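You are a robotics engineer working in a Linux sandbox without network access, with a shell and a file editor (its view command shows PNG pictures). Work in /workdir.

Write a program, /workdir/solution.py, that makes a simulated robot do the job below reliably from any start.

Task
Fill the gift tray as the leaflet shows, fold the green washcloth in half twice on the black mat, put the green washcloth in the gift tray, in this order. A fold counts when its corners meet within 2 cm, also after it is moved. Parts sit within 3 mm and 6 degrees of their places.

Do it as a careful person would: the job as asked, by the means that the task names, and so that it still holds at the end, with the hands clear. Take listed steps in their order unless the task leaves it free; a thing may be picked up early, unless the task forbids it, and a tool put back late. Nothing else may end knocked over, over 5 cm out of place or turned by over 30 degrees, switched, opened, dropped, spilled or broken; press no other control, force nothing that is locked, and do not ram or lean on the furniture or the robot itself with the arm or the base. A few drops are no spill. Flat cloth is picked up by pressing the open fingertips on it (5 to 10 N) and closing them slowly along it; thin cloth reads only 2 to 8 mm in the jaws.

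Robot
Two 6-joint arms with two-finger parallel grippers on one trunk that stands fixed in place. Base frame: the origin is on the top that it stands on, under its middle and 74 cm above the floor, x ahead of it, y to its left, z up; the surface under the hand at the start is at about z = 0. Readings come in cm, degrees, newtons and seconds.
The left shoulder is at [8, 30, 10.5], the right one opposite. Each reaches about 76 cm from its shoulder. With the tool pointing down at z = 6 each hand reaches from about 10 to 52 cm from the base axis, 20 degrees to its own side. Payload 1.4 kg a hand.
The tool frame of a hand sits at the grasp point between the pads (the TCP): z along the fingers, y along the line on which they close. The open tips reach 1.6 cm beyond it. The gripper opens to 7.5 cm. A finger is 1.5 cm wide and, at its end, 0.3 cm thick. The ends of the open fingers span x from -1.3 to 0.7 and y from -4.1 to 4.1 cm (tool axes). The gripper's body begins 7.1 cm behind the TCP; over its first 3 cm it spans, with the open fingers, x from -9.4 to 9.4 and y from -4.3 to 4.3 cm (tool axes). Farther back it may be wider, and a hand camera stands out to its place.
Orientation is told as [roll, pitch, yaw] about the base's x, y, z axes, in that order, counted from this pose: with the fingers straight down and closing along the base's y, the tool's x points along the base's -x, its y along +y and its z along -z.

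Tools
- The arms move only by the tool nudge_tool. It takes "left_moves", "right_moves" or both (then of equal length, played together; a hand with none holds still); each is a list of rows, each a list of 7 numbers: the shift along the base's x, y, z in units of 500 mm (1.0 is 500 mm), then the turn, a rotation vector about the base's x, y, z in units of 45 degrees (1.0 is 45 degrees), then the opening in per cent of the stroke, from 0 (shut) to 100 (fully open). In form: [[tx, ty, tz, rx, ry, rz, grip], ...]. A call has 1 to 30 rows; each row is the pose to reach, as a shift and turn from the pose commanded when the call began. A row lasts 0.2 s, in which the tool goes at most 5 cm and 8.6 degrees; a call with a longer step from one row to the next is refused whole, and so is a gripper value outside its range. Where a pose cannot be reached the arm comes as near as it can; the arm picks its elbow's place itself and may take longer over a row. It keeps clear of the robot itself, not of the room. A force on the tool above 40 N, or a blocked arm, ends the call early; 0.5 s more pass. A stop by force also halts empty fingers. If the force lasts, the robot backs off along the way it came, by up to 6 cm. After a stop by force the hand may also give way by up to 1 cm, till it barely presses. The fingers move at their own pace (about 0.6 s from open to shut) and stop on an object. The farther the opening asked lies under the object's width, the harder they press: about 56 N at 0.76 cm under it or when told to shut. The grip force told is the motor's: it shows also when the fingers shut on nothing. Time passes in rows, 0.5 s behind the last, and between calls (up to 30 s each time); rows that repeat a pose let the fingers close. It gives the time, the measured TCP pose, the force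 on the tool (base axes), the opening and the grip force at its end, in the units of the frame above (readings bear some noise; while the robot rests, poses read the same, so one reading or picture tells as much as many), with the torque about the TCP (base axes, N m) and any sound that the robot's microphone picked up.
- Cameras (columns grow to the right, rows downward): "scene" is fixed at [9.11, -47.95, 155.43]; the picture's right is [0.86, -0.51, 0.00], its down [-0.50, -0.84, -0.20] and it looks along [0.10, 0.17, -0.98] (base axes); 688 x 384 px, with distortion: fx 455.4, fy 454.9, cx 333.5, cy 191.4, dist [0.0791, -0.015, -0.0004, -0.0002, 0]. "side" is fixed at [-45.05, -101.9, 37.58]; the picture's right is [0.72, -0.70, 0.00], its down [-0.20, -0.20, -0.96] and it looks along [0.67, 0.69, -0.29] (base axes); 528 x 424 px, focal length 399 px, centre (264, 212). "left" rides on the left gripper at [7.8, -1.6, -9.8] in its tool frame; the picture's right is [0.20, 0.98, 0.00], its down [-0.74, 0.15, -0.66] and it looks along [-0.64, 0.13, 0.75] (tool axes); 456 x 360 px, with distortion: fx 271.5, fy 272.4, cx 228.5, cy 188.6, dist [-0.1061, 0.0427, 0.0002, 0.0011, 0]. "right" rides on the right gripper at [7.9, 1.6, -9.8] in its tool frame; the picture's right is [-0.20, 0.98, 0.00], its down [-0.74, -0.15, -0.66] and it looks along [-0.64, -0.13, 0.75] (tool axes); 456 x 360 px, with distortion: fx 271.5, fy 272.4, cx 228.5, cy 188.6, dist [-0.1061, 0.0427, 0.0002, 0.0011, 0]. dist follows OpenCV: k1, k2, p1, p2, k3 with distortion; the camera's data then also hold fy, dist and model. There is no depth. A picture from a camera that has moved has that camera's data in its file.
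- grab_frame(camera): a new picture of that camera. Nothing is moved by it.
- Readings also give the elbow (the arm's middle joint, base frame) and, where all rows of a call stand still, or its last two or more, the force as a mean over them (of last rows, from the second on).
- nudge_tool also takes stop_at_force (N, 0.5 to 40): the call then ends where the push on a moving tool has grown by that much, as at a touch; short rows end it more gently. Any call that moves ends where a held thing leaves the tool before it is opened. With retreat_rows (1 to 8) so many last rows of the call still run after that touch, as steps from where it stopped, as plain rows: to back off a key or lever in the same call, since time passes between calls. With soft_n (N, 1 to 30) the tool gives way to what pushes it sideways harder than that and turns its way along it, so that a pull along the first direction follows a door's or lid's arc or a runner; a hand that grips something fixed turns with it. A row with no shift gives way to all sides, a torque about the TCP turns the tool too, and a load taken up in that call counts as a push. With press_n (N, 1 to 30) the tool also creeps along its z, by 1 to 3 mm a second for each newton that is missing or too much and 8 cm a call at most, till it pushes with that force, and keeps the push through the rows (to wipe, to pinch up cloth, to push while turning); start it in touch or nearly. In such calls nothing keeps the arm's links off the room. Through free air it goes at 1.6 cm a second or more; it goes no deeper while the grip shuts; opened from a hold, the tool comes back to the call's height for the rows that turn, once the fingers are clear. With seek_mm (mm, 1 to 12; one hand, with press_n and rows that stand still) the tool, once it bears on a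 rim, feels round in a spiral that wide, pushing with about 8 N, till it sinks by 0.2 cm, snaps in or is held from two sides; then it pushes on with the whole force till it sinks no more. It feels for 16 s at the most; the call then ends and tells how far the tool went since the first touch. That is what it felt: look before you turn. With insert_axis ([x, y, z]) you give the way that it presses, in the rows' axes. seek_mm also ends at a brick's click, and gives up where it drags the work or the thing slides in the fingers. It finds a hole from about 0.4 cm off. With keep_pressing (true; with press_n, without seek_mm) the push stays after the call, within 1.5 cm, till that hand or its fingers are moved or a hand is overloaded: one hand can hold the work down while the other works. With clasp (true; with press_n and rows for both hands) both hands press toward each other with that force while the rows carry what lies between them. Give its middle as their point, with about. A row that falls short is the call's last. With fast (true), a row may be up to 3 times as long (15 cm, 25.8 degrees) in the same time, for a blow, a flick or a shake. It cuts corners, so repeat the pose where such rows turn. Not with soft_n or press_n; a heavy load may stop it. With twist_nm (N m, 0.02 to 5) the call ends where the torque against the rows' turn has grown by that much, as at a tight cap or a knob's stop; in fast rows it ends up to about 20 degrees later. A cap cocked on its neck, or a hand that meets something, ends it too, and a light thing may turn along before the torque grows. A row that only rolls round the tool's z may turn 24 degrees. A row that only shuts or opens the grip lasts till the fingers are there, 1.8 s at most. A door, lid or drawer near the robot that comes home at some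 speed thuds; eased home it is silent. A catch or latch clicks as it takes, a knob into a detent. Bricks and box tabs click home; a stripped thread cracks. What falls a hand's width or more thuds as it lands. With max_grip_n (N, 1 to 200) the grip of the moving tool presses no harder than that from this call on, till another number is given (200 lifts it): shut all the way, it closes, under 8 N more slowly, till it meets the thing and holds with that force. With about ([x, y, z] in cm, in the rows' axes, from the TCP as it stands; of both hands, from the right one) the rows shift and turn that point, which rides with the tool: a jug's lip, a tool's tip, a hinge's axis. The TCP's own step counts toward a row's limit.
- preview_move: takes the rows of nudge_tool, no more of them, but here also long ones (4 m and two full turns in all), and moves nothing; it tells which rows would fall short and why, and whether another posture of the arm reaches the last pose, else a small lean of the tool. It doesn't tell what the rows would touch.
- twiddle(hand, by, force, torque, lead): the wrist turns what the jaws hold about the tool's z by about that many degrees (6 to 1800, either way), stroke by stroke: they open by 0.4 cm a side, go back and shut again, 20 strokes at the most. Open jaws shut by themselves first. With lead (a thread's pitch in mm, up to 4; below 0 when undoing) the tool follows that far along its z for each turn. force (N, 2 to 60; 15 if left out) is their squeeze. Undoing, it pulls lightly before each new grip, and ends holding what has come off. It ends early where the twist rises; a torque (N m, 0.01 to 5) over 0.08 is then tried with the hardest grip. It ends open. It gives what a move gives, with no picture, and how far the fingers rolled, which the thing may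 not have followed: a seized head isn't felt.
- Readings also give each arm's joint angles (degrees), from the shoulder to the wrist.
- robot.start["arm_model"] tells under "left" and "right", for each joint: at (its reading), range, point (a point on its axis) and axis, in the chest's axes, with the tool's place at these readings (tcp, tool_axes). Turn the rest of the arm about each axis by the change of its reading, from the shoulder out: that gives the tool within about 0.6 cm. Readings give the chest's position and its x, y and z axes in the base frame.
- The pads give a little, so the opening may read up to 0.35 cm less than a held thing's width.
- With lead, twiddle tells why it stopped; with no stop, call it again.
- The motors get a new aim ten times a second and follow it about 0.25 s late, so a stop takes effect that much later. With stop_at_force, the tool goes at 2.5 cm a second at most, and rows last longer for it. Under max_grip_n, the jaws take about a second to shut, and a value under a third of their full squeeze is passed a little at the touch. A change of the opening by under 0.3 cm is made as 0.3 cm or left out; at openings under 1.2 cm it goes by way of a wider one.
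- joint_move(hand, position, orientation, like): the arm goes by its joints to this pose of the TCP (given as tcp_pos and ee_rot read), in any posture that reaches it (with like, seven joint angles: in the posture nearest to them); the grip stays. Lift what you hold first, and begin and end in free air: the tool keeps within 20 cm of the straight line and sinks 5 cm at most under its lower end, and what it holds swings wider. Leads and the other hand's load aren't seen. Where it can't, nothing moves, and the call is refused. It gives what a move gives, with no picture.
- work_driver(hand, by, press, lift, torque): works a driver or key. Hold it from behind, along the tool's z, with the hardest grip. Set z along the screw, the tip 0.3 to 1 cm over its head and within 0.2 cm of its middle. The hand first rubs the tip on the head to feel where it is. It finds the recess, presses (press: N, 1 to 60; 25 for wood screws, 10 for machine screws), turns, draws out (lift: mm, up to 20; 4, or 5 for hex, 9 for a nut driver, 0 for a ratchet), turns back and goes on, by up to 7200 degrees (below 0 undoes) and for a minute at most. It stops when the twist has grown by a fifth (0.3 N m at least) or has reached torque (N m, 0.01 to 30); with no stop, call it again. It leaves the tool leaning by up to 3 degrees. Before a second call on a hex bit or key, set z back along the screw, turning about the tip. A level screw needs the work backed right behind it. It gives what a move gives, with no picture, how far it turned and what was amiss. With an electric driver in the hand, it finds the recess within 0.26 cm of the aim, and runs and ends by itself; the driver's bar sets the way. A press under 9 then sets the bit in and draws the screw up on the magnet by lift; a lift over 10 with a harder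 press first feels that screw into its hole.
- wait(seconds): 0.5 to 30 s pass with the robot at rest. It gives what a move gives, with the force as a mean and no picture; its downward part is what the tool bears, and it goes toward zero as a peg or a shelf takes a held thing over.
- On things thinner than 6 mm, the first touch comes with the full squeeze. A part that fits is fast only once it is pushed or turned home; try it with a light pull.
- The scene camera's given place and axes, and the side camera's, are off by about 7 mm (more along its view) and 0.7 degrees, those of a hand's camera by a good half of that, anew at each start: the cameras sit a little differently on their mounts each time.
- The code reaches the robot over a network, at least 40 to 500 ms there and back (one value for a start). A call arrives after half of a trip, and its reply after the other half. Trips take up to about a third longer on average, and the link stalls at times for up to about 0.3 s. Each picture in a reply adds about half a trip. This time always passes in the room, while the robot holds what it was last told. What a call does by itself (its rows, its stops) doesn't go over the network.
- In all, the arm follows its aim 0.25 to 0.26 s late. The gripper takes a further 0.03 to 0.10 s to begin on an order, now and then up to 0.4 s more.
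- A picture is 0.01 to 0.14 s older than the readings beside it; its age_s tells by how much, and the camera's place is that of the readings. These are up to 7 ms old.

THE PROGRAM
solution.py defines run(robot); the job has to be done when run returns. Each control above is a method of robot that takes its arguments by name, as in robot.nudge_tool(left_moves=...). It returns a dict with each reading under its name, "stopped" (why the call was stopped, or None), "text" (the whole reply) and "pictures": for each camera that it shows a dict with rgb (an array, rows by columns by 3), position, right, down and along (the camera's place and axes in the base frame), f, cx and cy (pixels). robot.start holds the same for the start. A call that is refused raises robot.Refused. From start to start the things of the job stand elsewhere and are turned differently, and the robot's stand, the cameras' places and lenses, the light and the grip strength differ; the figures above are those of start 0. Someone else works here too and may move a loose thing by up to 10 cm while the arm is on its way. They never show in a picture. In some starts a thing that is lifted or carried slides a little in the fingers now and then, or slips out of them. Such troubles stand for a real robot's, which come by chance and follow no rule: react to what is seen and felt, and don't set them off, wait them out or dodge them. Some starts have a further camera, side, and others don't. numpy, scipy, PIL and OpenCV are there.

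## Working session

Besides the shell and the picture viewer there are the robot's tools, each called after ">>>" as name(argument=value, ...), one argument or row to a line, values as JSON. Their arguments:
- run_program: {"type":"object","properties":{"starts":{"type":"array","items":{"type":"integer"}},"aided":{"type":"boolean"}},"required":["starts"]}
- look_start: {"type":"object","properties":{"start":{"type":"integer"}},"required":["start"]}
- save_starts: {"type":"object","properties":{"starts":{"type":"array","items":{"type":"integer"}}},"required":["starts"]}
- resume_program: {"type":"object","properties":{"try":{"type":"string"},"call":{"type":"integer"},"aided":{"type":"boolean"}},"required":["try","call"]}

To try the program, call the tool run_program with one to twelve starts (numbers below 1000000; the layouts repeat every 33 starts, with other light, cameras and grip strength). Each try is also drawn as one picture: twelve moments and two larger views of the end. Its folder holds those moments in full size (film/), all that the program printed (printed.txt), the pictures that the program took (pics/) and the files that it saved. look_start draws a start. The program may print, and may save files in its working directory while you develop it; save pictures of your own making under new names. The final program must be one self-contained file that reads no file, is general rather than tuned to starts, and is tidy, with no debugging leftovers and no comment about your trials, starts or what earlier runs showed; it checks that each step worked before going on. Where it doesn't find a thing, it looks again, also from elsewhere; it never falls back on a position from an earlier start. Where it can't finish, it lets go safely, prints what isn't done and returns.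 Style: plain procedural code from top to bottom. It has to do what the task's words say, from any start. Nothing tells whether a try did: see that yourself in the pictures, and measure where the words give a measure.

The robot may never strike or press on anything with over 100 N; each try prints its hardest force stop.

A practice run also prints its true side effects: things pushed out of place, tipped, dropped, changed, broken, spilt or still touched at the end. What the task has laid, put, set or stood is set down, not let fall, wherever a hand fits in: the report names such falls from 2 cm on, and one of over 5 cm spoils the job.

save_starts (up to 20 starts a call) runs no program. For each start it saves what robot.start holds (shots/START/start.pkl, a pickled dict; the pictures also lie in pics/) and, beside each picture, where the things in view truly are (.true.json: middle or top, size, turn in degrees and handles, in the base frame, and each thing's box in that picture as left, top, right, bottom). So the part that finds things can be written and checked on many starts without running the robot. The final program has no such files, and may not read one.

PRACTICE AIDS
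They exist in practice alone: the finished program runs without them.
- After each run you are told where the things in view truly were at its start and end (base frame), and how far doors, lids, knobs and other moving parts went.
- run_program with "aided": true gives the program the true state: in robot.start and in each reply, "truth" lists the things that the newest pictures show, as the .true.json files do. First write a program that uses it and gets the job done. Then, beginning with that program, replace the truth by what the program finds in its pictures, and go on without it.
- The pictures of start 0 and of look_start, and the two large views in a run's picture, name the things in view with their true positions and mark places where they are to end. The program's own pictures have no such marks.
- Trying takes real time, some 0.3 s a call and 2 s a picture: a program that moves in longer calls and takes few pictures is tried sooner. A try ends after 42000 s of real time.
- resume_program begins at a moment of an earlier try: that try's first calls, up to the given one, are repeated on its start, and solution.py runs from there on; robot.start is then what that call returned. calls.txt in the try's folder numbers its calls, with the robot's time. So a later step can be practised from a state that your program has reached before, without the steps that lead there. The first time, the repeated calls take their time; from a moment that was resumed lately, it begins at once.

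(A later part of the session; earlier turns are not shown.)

View /workdir/v/a.png

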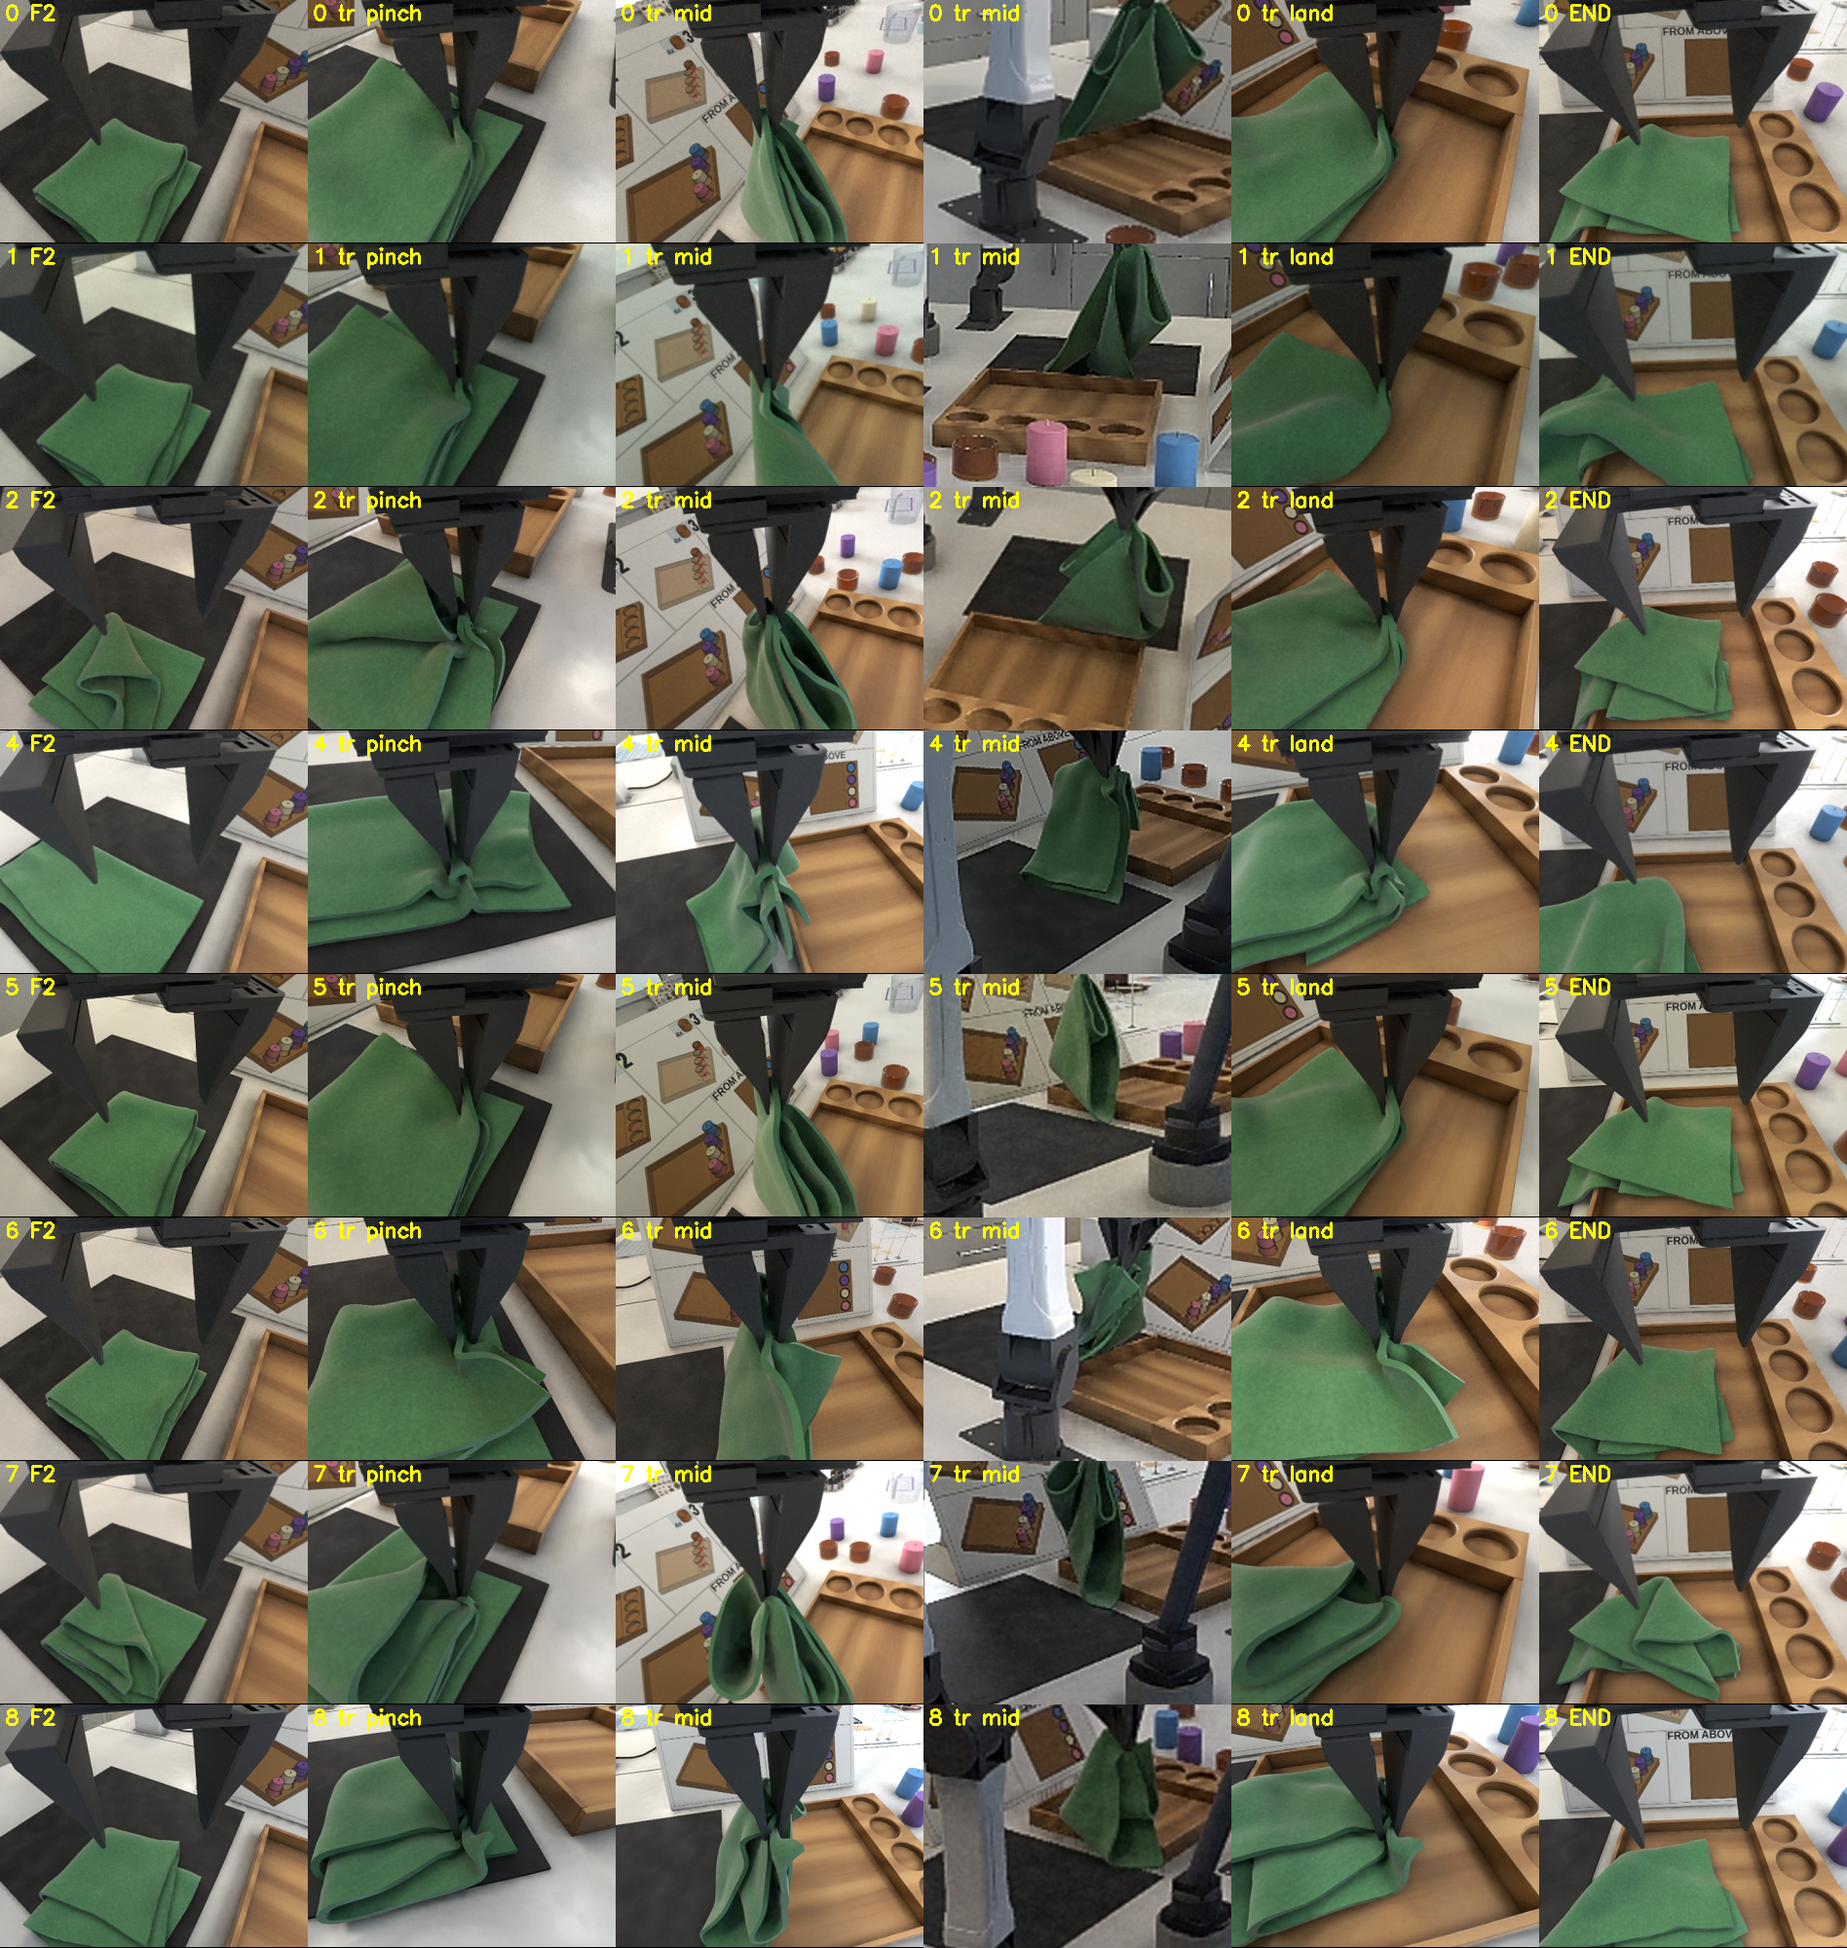

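```bash
cd /workdir && ls -la . src && wc -l src/*.py && cat build.sh
```

```text
.:
total 22096
drwxr-xr-x  9 agent agent     4096 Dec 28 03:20 .
drwxr-xr-x 22 root  root      4096 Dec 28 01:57 ..
drwxr-xr-x  2 agent agent     4096 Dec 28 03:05 __pycache__
-rw-r--r--  1 agent agent    40325 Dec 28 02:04 all.txt
-rwxr-xr-x  1 agent agent      383 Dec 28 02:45 build.sh
-rw-r--r--  1 agent agent 22245996 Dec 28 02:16 cal.pkl
-rw-r--r--  1 agent agent   182397 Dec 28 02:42 cal2.pkl
-rw-r--r--  1 agent agent      803 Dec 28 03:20 cs.py
-rw-r--r--  1 agent agent     1096 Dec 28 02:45 cv.py
-rw-r--r--  1 agent agent      680 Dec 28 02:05 geo.py
-rw-r--r--  1 agent agent      524 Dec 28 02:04 mont.py
-rw-r--r--  1 agent agent     1070 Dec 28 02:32 off.py
drwxr-xr-x  2 agent agent     4096 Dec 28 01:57 pics
drwxr-xr-x 34 agent agent     4096 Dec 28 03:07 runs
drwxr-xr-x 42 agent agent     4096 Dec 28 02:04 shots
-rw-r--r--  1 agent agent    41212 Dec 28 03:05 solution.py
drwxr-xr-x  3 agent agent     4096 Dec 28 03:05 src
drwxr-xr-x  3 agent agent     4096 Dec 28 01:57 start0
-rw-r--r--  1 agent agent      828 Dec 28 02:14 t1.py
-rw-r--r--  1 agent agent     4417 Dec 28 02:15 t2.py
-rw-r--r--  1 agent agent     1571 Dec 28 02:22 t3.py
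-rw-r--r--  1 agent agent     3520 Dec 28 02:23 t4.py
-rw-r--r--  1 agent agent      940 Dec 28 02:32 t5.py
-rw-r--r--  1 agent agent     1255 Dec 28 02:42 t6.py
-rw-r--r--  1 agent agent     2443 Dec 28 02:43 t7.py
-rw-r--r--  1 agent agent      434 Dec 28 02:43 t8.py
-rw-r--r--  1 agent agent      239 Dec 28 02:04 up.py
drwxr-xr-x  2 agent agent     4096 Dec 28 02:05 v

src:
total 80
drwxr-xr-x 3 agent agent  4096 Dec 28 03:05 .
drwxr-xr-x 9 agent agent  4096 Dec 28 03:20 ..
-rw-r--r-- 1 agent agent  7258 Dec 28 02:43 a_core.py
-rw-r--r-- 1 agent agent 14713 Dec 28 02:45 b_fit.py
-rw-r--r-- 1 agent agent  9220 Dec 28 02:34 c_motion.py
-rw-r--r-- 1 agent agent  2618 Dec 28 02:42 dev.py
-rw-r--r-- 1 agent agent  3613 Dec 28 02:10 dev0.py
-rw-r--r-- 1 agent agent  2472 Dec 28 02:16 exp.py
drwxr-xr-x 2 agent agent  4096 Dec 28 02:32 old
-rw-r--r-- 1 agent agent  2218 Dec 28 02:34 x1.py
-rw-r--r-- 1 agent agent  3586 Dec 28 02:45 x2.py
-rw-r--r-- 1 agent agent  5629 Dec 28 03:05 x3.py
-rw-r--r-- 1 agent agent  1745 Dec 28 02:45 xlib.py
  189 src/a_core.py
  313 src/b_fit.py
  182 src/c_motion.py
   39 src/dev.py
   62 src/dev0.py
   36 src/exp.py
   30 src/x1.py
   49 src/x2.py
   73 src/x3.py
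   23 src/xlib.py
  996 total
#!/bin/bash
# build.sh            -> final program;  build.sh dev [exp.py] -> with logging wrapper
cd /workdir
if [ -z "$1" ]; then cat src/[a-w]_*.py > solution.py
else (cat src/[a-w]_*.py; echo; echo "MAIN = globals().get('run')"; cat src/dev.py; [ -n "$2" ] && cat src/xlib.py src/$2) > solution.py; fi
python3 -m py_compile solution.py && echo built $(wc -l < solution.py) lines
```

```bash
cd /workdir && cat src/a_core.py src/b_fit.py
```

```text
"""Fill the gift tray, fold the washcloth twice and lay it in the tray.

Lengths are in cm. A pose is a 4 x 4 matrix in the base frame. The arms' readings are
a few degrees off, so every hand picture of the tray or the mat refines a model of that
error, and all poses below are true poses unless they are called 'read'.
"""
from types import SimpleNamespace

import cv2
import numpy as np
from scipy.spatial.transform import Rotation

# The robot.
SIDE = {'left': 1, 'right': -1}
UP = np.array([0.0, 0.0, 1.0])
POINTING_DOWN = np.diag([-1.0, 1.0, -1.0])
SHOULDER_RADIUS, UPPER_ARM, FOREARM, WRIST_LINK = 2.0, 26.4, 25.23, 7.46
WRIST_CENTRE = np.array([-4.4, 0.0, -16.5])
JOINT_LOW = np.radians([-140, -80, 14, -84, -80, -113])
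JOINT_HIGH = np.radians([140, 110, 152, 84, 80, 113])
ELBOW_OFFSET = np.radians(13.75)
OPEN = 7.5
TIP = 1.6
MAST_RADIUS = 4.8
FOOT_SIZE = np.array([7.5, 20.5, 4.0])

# The things of the job.
TRAY_SIZE = np.array([24.4, 28.4, 2.8])
TRAY_WALL = 0.6
STRIP_EDGE = -6.4
BAY_CENTRE = np.array([0.0, 3.6, 0.6])
RECESSES = np.array([[x, -10.3, 2.65] for x in (9.0, 3.0, -3.0, -9.0)])
RECESS_RADIUS = 2.59
MAT_SIZE = np.array([31.0, 32.0, 0.3])
LEAFLET_SIZE = np.array([1.0, 43.0, 32.0])

# What the pictures refine: name -> how far off it may be at first (cm and radians).
ARM_DOUBT = [1.0, 0.5, 0.5] + list(np.radians([0.4, 1.0, 0.6, 0.8, 0.6, 2.7, 2.2, 2.7]))
MOUNT_DOUBT = [0.4, 0.4, 0.4] + list(np.radians([0.6] * 3))
FIXED_DOUBT = [0.8, 0.8, 0.8] + list(np.radians([0.8] * 3))
PLACE_DOUBT = [2.5, 2.5, np.radians(4)]
DOUBT = {'left': ARM_DOUBT, 'right': ARM_DOUBT,
         'left camera': MOUNT_DOUBT, 'right camera': MOUNT_DOUBT,
         'scene camera': FIXED_DOUBT, 'side camera': FIXED_DOUBT,
         'tray': PLACE_DOUBT, 'mat': PLACE_DOUBT}
PLAY = [0.12, 0.12, 0.12] + list(np.radians([0.3] * 3))
SLOT = {name: np.arange(end - len(DOUBT[name]), end)
        for name, end in zip(DOUBT, np.cumsum([len(d) for d in DOUBT.values()]))}

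state = SimpleNamespace()


class GiveUp(Exception):
    """A step cannot be finished."""


# ---------------------------------------------------------------- poses and kinematics

def unit(vectors):
    return vectors / np.maximum(np.linalg.norm(vectors, axis=-1, keepdims=True), 1e-9)


def make_pose(position, rotation):
    shape = np.broadcast_shapes(np.shape(position)[:-1], np.shape(rotation)[:-2])
    pose = np.zeros(shape + (4, 4))
    pose[..., :3, :3], pose[..., :3, 3], pose[..., 3, 3] = rotation, position, 1.0
    return pose


def small_pose(six):
    return make_pose(six[:3], cv2.Rodrigues(np.array(six[3:], float))[0])


def flat_pose(place):
    return small_pose([place[0], place[1], 0.0, 0.0, 0.0, place[2]])


def tool_pose(position, yaw=0.0, lean=0.0):
    """The hand faces along yaw, camera behind; lean tips the fingers forward (degrees)."""
    angles = np.stack(np.broadcast_arrays(yaw, np.negative(lean)), -1)
    turn = Rotation.from_euler('ZY', angles, degrees=True).as_matrix()
    return make_pose(position, turn @ POINTING_DOWN)


def shifted(pose, shift):
    return make_pose(pose[..., :3, 3] + shift, pose[..., :3, :3])


def apply(pose, points):
    return np.asarray(points) @ np.swapaxes(pose[..., :3, :3], -1, -2) + (
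        pose[:3, 3] if pose.ndim == 2 else pose[..., None, :3, 3])


def turn_between(first, second):
    """Rotation vector in degrees that takes the first pose to the second."""
    turn = second[..., :3, :3] @ np.swapaxes(first[..., :3, :3], -1, -2)
    return Rotation.from_matrix(turn).as_rotvec(degrees=True)


def arm_plane(swing):
    """The outward and the sideways direction of an arm that is swung by this angle."""
    zero = np.zeros_like(swing)
    return (np.stack([np.cos(swing), np.sin(swing), zero], -1),
            np.stack([-np.sin(swing), np.cos(swing), zero], -1))


def tilted(outward, angle):
    return outward * np.sin(angle)[..., None] + UP * np.cos(angle)[..., None]


def joints_of(hand, pose):
    """Swing, shoulder, elbow, wrist pitch, wrist yaw and roll; the elbow is 0 out of reach."""
    tool_x, tool_z = pose[..., :3, 0], pose[..., :3, 2]
    wrist = pose[..., :3, 3] + pose[..., :3, :3] @ WRIST_CENTRE - state.base[hand]
    swing = np.arctan2(wrist[..., 1], wrist[..., 0])
    outward, sideways = arm_plane(swing)
    pitch = np.arctan2((tool_z * outward).sum(-1), tool_z[..., 2]) % (2 * np.pi)
    out = (wrist * outward).sum(-1) - SHOULDER_RADIUS - WRIST_LINK * np.sin(pitch)
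    high = wrist[..., 2] - WRIST_LINK * np.cos(pitch)
    cosine = (out ** 2 + high ** 2 - UPPER_ARM ** 2 - FOREARM ** 2) / (2 * UPPER_ARM * FOREARM)
    elbow = np.arccos(np.clip(cosine, -1, 1))
    shoulder = np.arctan2(out, high) - np.arctan2(FOREARM * np.sin(elbow),
                                                  UPPER_ARM + FOREARM * np.cos(elbow))
    unrolled = tilted(outward, pitch + np.pi / 2)
    roll = np.arctan2((tool_x * np.cross(tool_z, unrolled)).sum(-1), (tool_x * unrolled).sum(-1))
    return np.stack([swing, shoulder, elbow, pitch - shoulder - elbow - ELBOW_OFFSET,
                     np.arcsin(np.clip((tool_z * sideways).sum(-1), -1, 1)), roll], -1)


def arm_points(hand, joints):
    """Shoulder, elbow, wrist pitch axis and wrist centre."""
    outward = arm_plane(joints[..., 0])[0]
    forearm = joints[..., 1] + joints[..., 2]
    shoulder = state.base[hand] + SHOULDER_RADIUS * outward
    elbow = shoulder + UPPER_ARM * tilted(outward, joints[..., 1])
    wrist = elbow + FOREARM * tilted(outward, forearm)
    return shoulder, elbow, wrist, wrist + WRIST_LINK * tilted(
        outward, forearm + joints[..., 3] + ELBOW_OFFSET)


def pose_from(hand, joints):
    outward, sideways = arm_plane(joints[..., 0])
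    pitch = joints[..., 1:4].sum(-1) + ELBOW_OFFSET
    yaw, roll = joints[..., 4:5], joints[..., 5:6]
    tool_z = tilted(outward, pitch) * np.cos(yaw) + sideways * np.sin(yaw)
    unrolled = tilted(outward, pitch + np.pi / 2)
    tool_x = unrolled * np.cos(roll) + np.cross(tool_z, unrolled) * np.sin(roll)
    rotation = np.stack([tool_x, np.cross(tool_z, tool_x), tool_z], -1)
    return make_pose(arm_points(hand, joints)[3] - rotation @ WRIST_CENTRE, rotation)


def stand_error(hand, error):
    """The first five of an arm's errors shift and tilt its stand; the rest offset its joints."""
    foot = make_pose(state.base[hand] * [1, 1, 0], np.eye(3))
    return foot @ small_pose(np.r_[error[:5], 0.0]) @ np.linalg.inv(foot)


def true_from_read(hand, read, error):
    return stand_error(hand, error) @ pose_from(hand, joints_of(hand, read) + error[5:])


def read_joints(hand, pose):
    error = known(hand)
    return joints_of(hand, np.linalg.inv(stand_error(hand, error)) @ pose) - error[5:]


def reachable(hand, pose):
    joints = read_joints(hand, pose)
    return ((joints > JOINT_LOW) & (joints < JOINT_HIGH)).all(-1)


def known(name):
    return state.estimate[SLOT[name]]


def read_pose(hand):
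    angles = state.reading[hand + '_ee_rot']
    turn = Rotation.from_euler('xyz', angles, degrees=True).as_matrix()
    return make_pose(state.reading[hand + '_tcp_pos'], turn @ POINTING_DOWN)


def hand_pose(hand):
    return true_from_read(hand, read_pose(hand), known(hand))


def finger_gap(hand):
    return state.reading[hand + '_finger_gap']


# ---------------------------------------------------------------- pictures

def given_pose(picture):
    return make_pose(picture['position'],
                     np.column_stack([picture['right'], picture['down'], picture['along']]))


def make_view(camera, picture):
    """A picture with its lens, its best known pose, and which pixels the hand hides."""
    rgb = np.asarray(picture['rgb'], np.float32)[..., :3]
    lens = np.array([[picture['f'], 0, picture['cx']],
                     [0, picture.get('fy', picture['f']), picture['cy']], [0, 0, 1.0]])
    view = SimpleNamespace(camera=camera, rgb=rgb * white_balance(camera, rgb), lens=lens,
                           dist=np.array(picture.get('dist', np.zeros(5)), float),
                           given=given_pose(picture), hidden=np.zeros(rgb.shape[:2], np.uint8))
    if camera in SIDE:
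        view.read = view.given @ np.linalg.inv(state.mount[camera])
        view.gap = finger_gap(camera)
        for hull in hand_hulls(view.gap):
            cover(view.hidden, view, apply(np.linalg.inv(camera_in_tool(camera)), hull), 5)
    view.pose = camera_pose(view, state.estimate, np.zeros(6))
    return view


def look(camera):
    return make_view(camera, state.robot.grab_frame(camera=camera)['pictures'][camera])


def white_balance(camera, rgb):
    """Channel gains that make the table grey, from all of this camera's pictures so far."""
    pixels = cv2.blur(rgb, (5, 5))[::6, ::6].reshape(-1, 3)
    high, low = pixels.max(1), pixels.min(1)
    grey = pixels[(low > 0.72 * high) & (low > 90) & (high < 245)]
    state.greys[camera] = np.vstack([state.greys.get(camera, np.ones((1, 3))), grey])[-20000:]
    greys = state.greys[camera]
    return np.median(greys.mean(1, keepdims=True) / greys, 0).astype(np.float32)


def camera_in_tool(hand, estimate=None):
    estimate = state.estimate if estimate is None else estimate
    return state.mount[hand] @ small_pose(estimate[SLOT[hand + ' camera']])


def camera_pose(view, estimate, play):
    if view.camera not in SIDE:
        return view.given @ small_pose(estimate[SLOT[view.camera + ' camera']] + 0.1 * play)
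    tool = true_from_read(view.camera, view.read, estimate[SLOT[view.camera]])
    return tool @ small_pose(play) @ camera_in_tool(view.camera, estimate)


def tool_in(view):
    """Where the hand truly was when its camera took this picture."""
    return view.pose @ np.linalg.inv(camera_in_tool(view.camera))


def project(view, points):
    """Pixels of points given in the camera's frame; far off the picture if out of view."""
    flat = np.clip(points[..., :2] / np.maximum(points[..., 2:], 0.05), -30, 30)
    x, y = flat[..., 0], flat[..., 1]
    k1, k2, p1, p2, k3 = view.dist
    r2 = np.minimum(x * x + y * y, 2.0)
    gain = 1 + r2 * (k1 + r2 * (k2 + r2 * k3))
    bent = np.stack([x * gain + 2 * p1 * x * y + p2 * (r2 + 2 * x * x),
                     y * gain + 2 * p2 * x * y + p1 * (r2 + 2 * y * y)], -1)
    return bent * view.lens[[0, 1], [0, 1]] + view.lens[:2, 2]


def pixels_of(view, points):
    return project(view, (np.asarray(points) - view.pose[:3, 3]) @ view.pose[:3, :3])


def rays_of(view, pixels):
    flat = cv2.undistortPoints(np.array(pixels, float).reshape(-1, 1, 2), view.lens, view.dist)
    return unit(np.column_stack([flat[:, 0], np.ones(len(flat))]) @ view.pose[:3, :3].T)


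def sample(image, pixels, outside=0.0):
    where = pixels.reshape(len(pixels), -1, 2).astype(np.float32)
    values = cv2.remap(image, where, None, cv2.INTER_LINEAR, borderValue=(outside,) * 4)
    return values.reshape(pixels.shape[:-1] + image.shape[2:])


def in_sight(view, pixels):
    return sample(view.hidden.astype(np.float32), pixels, 1.0) < 0.01


def cover(mask, view, points, margin):
    """Marks the outline of a convex body, given in the camera's frame."""
    between = (points[:, None] + points) / 2
    outline = cv2.convexHull(project(view, between.reshape(-1, 3)).round().astype(np.int32))
    cv2.fillConvexPoly(mask, outline, 1)
    if margin:
        cv2.polylines(mask, [outline], True, 1, 2 * margin)


def hand_hulls(gap):
    """Convex pieces of the fingers and the palm, in the tool's frame."""
    tip = [[0.7, 0, 1.4], [-0.6, 0, 1.4], [0.7, 0.3, 1.4], [0.8, 0.7, -1.4], [0.8, 0, -2.2],
           [-3.3, 0, -2.2]]
    root = [[0.8, 0.7, -1.4], [0.8, 0, -1.4], [-3.3, 0, -2.2], [0.9, 2.2, -4.9], [0.9, 2.0, -6.8],
            [0.9, 0, -6.8], [-6, 0, -4.6], [-9.4, 0, -5.6], [-9.4, 2.0, -6.8]]
    palm = [[x, y, z] for x in (-9, 0.3) for y in (-5, 5) for z in (-6.8, -9)]
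    return [(np.array(piece) + [0, gap / 2, 0]) * [1, side, 1]
            for piece in (tip, root) for side in (1, -1)] + [np.array(palm)]


# ---------------------------------------------------------------- fitting edges
# An outline is an array with a row for each edge point: its place, the edge's direction,
# the direction across it, and the mix of red, green and blue that grows along the latter.

BRIGHTER = np.array([0.3, 0.5, 0.2])
LESS_BROWN = np.array([-0.5, 0.0, 1.0])


def straight_edge(first, last, across, tint, count):
    points = np.linspace(first, last, 2 * count + 1)[1::2]
    rest = np.array([unit(points[-1] - points[0]), across, tint])
    return np.concatenate([points[:, None], np.tile(rest, (count, 1, 1))], 1)


def round_edge(centre, radius, tint, count):
    outward, sideways = arm_plane(np.linspace(0, 2 * np.pi, count, endpoint=False))
    return np.stack([centre + radius * outward, sideways, outward, np.tile(tint, (count, 1))], 1)


def box_edge(size, eye, tint):
    """The outline of a flat box as seen from the eye."""
    edges = []
    for outward, sideways in zip(*arm_plane(np.arange(4) * np.pi / 2)):
        middle, half = outward * size / 2, sideways * size * 0.485
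        if (eye - middle) @ outward < 0:
            middle = middle + UP * size[2]
        edges.append(straight_edge(middle - half, middle + half, outward, tint, 48))
    return np.concatenate(edges)


def placed(pose, outline):
    moved = outline.copy()
    moved[:, :3] = outline[:, :3] @ pose[:3, :3].T
    moved[:, 0] += pose[:3, 3]
    return moved


def in_picture(view, outline):
    """Pixels of an outline given in the camera's frame, and the directions across it."""
    pixels = project(view, outline[:, 0])
    along = unit(project(view, outline[:, 0] + 0.01 * outline[:, 1]) - pixels)
    across = along[:, ::-1] * [-1, 1]
    outward = project(view, outline[:, 0] + 0.01 * outline[:, 2]) - pixels
    return pixels, across * np.sign((across * outward).sum(1))[:, None]


def find_edges(image, pixels, across, tint, reach):
    """How far across from each pixel the steepest rise lies, and how steep it is."""
    steps = np.arange(-reach - 1, reach + 1.01, 0.5)
    along = across[:, ::-1] * [-1, 1]
    line = pixels[:, None] + steps[:, None] * across[:, None]
    colours = sum(sample(image, line + side * along[:, None]) for side in (-1.5, 0, 1.5)) / 3
    profile = (colours * tint[:, None]).sum(-1)
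    slope = profile[:, 2:] - profile[:, :-2]
    best = np.clip(slope.argmax(1), 1, slope.shape[1] - 2)
    before, peak, after = (slope[np.arange(len(best)), best + k] for k in (-1, 0, 1))
    fine = (before - after) / np.minimum(2 * (before - 2 * peak + after), -1e-9)
    return steps[best + 1] + 0.5 * np.clip(fine, -1, 1), peak


def sweep_edges(view, pixels, across, tint, reach):
    """The shift and roll of the picture that best lays all points on edges, as their offsets."""
    soft = cv2.GaussianBlur(view.rgb, (0, 0), 1 + reach / 20)
    free = (1 - view.hidden)[..., None]
    slope_x, slope_y = np.gradient(soft, axis=1) * free, np.gradient(soft, axis=0) * free
    steps = np.linspace(-reach, reach, 25)
    shifts = np.stack(np.meshgrid(steps, steps), -1).reshape(-1, 1, 2)
    rolled = (pixels - pixels.mean(0))[:, ::-1] * [-1, 1]
    best_score, best = -np.inf, None
    for roll in np.radians(np.arange(-6, 6.1, 2)):
        moves = shifts + roll * rolled
        slope = (sample(slope_x, pixels + moves) * across[:, :1]
                 + sample(slope_y, pixels + moves) * across[:, 1:])
        score = np.clip((slope * tint).sum(-1), -2, 2).sum(1)
        if score.max() > best_score:
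            best_score, best = score.max(), moves[score.argmax()]
    return (best * across).sum(1)


def fit_outline(view, outline_for, guess, doubt, reaches, sweep=0, image=None):
    """Finds the values that lay outline_for(values), in the camera's frame, on the edges.

    Returns the values, their covariance, and how many of the points in sight fit.
    """
    image = cv2.GaussianBlur(view.rgb if image is None else image, (0, 0), 0.7)
    values, prior = guess.copy(), np.linalg.inv(doubt)
    for stage, reach in enumerate(([reaches[0]] if sweep else []) + list(reaches)):
        outline = outline_for(values)
        pixels, across = in_picture(view, outline)
        seen = in_sight(view, pixels)
        if seen.sum() < 8:
            return SimpleNamespace(values=guess, doubt=doubt, count=0, share=0.0)
        pixels, across, tint = pixels[seen], across[seen], outline[seen, 3]
        if sweep and stage == 0:
            offsets, trust = sweep_edges(view, pixels, across, tint, sweep), 1.0
        else:
            offsets, slope = find_edges(image, pixels, across, tint, reach)
            trust = np.clip((slope - 1) / 5, 0, 1) * in_sight(view, pixels + offsets[:, None] * across)
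        effect = np.column_stack([
            ((project(view, outline_for(values + step)[seen, 0]) - pixels) * across).sum(1) / 1e-5
            for step in 1e-5 * np.eye(len(values))])
        change, width = np.zeros(len(values)), reach / 3
        for _ in range(5):
            weight = trust / (1 + ((offsets - effect @ change) / width) ** 2) / (2 * width) ** 2
            normal = effect.T @ (effect * weight[:, None]) + prior
            change = np.linalg.solve(normal, effect.T @ (weight * offsets) - prior @ (values - guess))
        values = values + change
    fits = (abs(offsets - effect @ change) < 1.0) & (trust > 0.2)
    return SimpleNamespace(values=values, doubt=np.linalg.inv(normal), count=fits.sum(),
                           share=fits.mean())


# ---------------------------------------------------------------- calibration

def absorb(slots, fit):
    """Takes a fit of these slots of the estimate over, and what follows for the others."""
    count = len(slots)
    gain = state.doubt[:, slots] @ np.linalg.inv(state.doubt[np.ix_(slots, slots)])
    state.estimate = state.estimate + gain @ (fit.values[:count] - state.estimate[slots])
    doubt = state.doubt - gain @ (state.doubt[np.ix_(slots, slots)] - fit.doubt[:count, :count]) @ gain.T
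    state.doubt = (doubt + doubt.T) / 2


def finger_outline(gap):
    """Those edges of the fingers that the hand's camera sees against the background."""
    pieces = [([0.678, 0.299, 1.18], [0.775, 0.661, -1.32], [0, 1, 0], 10),
              ([0.784, 0.768, -1.67], [0.836, 1.9, -4.52], [0, 1, 0], 12),
              ([-0.75, 0, 1.17], [-3.1, 0, -2.03], [0, -1, 0], 12),
              ([0.45, 0, 1.38], [-0.35, 0, 1.41], [0, -1, 0], 4),
              ([0.67, 0.11, 1.38], [0.67, 0.16, 1.38], [0, 0, 1], 2)]
    edges = []
    for side in (1, -1):
        for first, last, across, count in pieces:
            first, last = ((np.array(end) + [0, gap / 2, 0]) * [1, side, 1] for end in (first, last))
            edges.append(straight_edge(first, last, np.array(across) * [1, side, 1], BRIGHTER, count))
    return np.concatenate(edges)


def register_fingers(view):
    """Finds from the open fingers' outline how the camera sits on the hand."""
    hand, outline = view.camera, finger_outline(view.gap)
    slots = SLOT[hand + ' camera']
    bare = SimpleNamespace(**{**vars(view), 'hidden': np.zeros_like(view.hidden)})
    fit = fit_outline(
        bare, lambda mount: placed(np.linalg.inv(state.mount[hand] @ small_pose(mount)), outline),
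        state.estimate[slots], state.doubt[np.ix_(slots, slots)], (25, 16, 10, 6, 3, 2, 2),
        image=np.repeat(view.rgb.max(2, keepdims=True), 3, 2))
    if fit.share > 0.7:
        absorb(slots, fit)
    return fit.share > 0.7


def tray_outline(eye):
    half = TRAY_SIZE[0] / 2 - TRAY_WALL
    edges = [box_edge(TRAY_SIZE, eye, LESS_BROWN)]
    if eye[1] < STRIP_EDGE:
        edges.append(straight_edge([-half, STRIP_EDGE, TRAY_SIZE[2]], [half, STRIP_EDGE, TRAY_SIZE[2]],
                                   [0, -1, 0], BRIGHTER, 40))
    for centre, glass in zip(RECESSES, state.seated):
        if glass is None:
            rim = round_edge(centre, RECESS_RADIUS, BRIGHTER, 40)
            to_eye = eye - rim[:, 0]
            edges.append(rim[(to_eye * rim[:, 2]).sum(1) < 0.9 * to_eye[:, 2]])
    return np.concatenate(edges)


def register(view, sweep=0):
    """Refines the view's pose and the whole estimate by the tray's and the mat's edges."""
    names = [view.camera + ' camera', 'tray', 'mat'] + [view.camera] * (view.camera in SIDE)
    slots = np.concatenate([SLOT[name] for name in names])
    eye = {name: apply(np.linalg.inv(flat_pose(known(name))), view.pose[:3, 3]) for name in ('tray', 'mat')}
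    outlines = {'tray': tray_outline(eye['tray']), 'mat': box_edge(MAT_SIZE, eye['mat'], BRIGHTER)}

    def outline_for(values):
        estimate = state.estimate.copy()
        estimate[slots] = values[:-6]
        into_camera = np.linalg.inv(camera_pose(view, estimate, values[-6:]))
        return np.concatenate([placed(into_camera @ flat_pose(estimate[SLOT[name]]), outline)
                               for name, outline in outlines.items()])

    doubt = np.diag(np.r_[np.zeros(len(slots)), np.square(PLAY)])
    doubt[:-6, :-6] = state.doubt[np.ix_(slots, slots)]
    fit = fit_outline(view, outline_for, np.r_[state.estimate[slots], np.zeros(6)], doubt,
                      (12, 9, 6, 4, 2.5, 2, 2), sweep)
    view.fit = fit
    if fit.count < 40 or fit.share < 0.45:
        return False
    absorb(slots, fit)
    view.pose = camera_pose(view, state.estimate, fit.values[-6:])
    return True


def start_up(robot):
    start = robot.start
    state.robot, state.reading = robot, start
    state.base = {hand: np.r_[start['arm_model'][hand]['point'][0][:2], 0.0] + start['chest position']
                  for hand in SIDE}
    state.mount = {hand: np.linalg.inv(read_pose(hand)) @ given_pose(start['pictures'][hand])
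                   for hand in SIDE}
    state.opening = {hand: finger_gap(hand) for hand in SIDE}
    state.doubt = np.diag(np.square(np.concatenate(list(DOUBT.values()))))
    state.estimate = np.zeros(len(state.doubt))
    state.greys = {}
    state.parts, state.leaflet = [], None
    state.seated = [None] * len(RECESSES)
```

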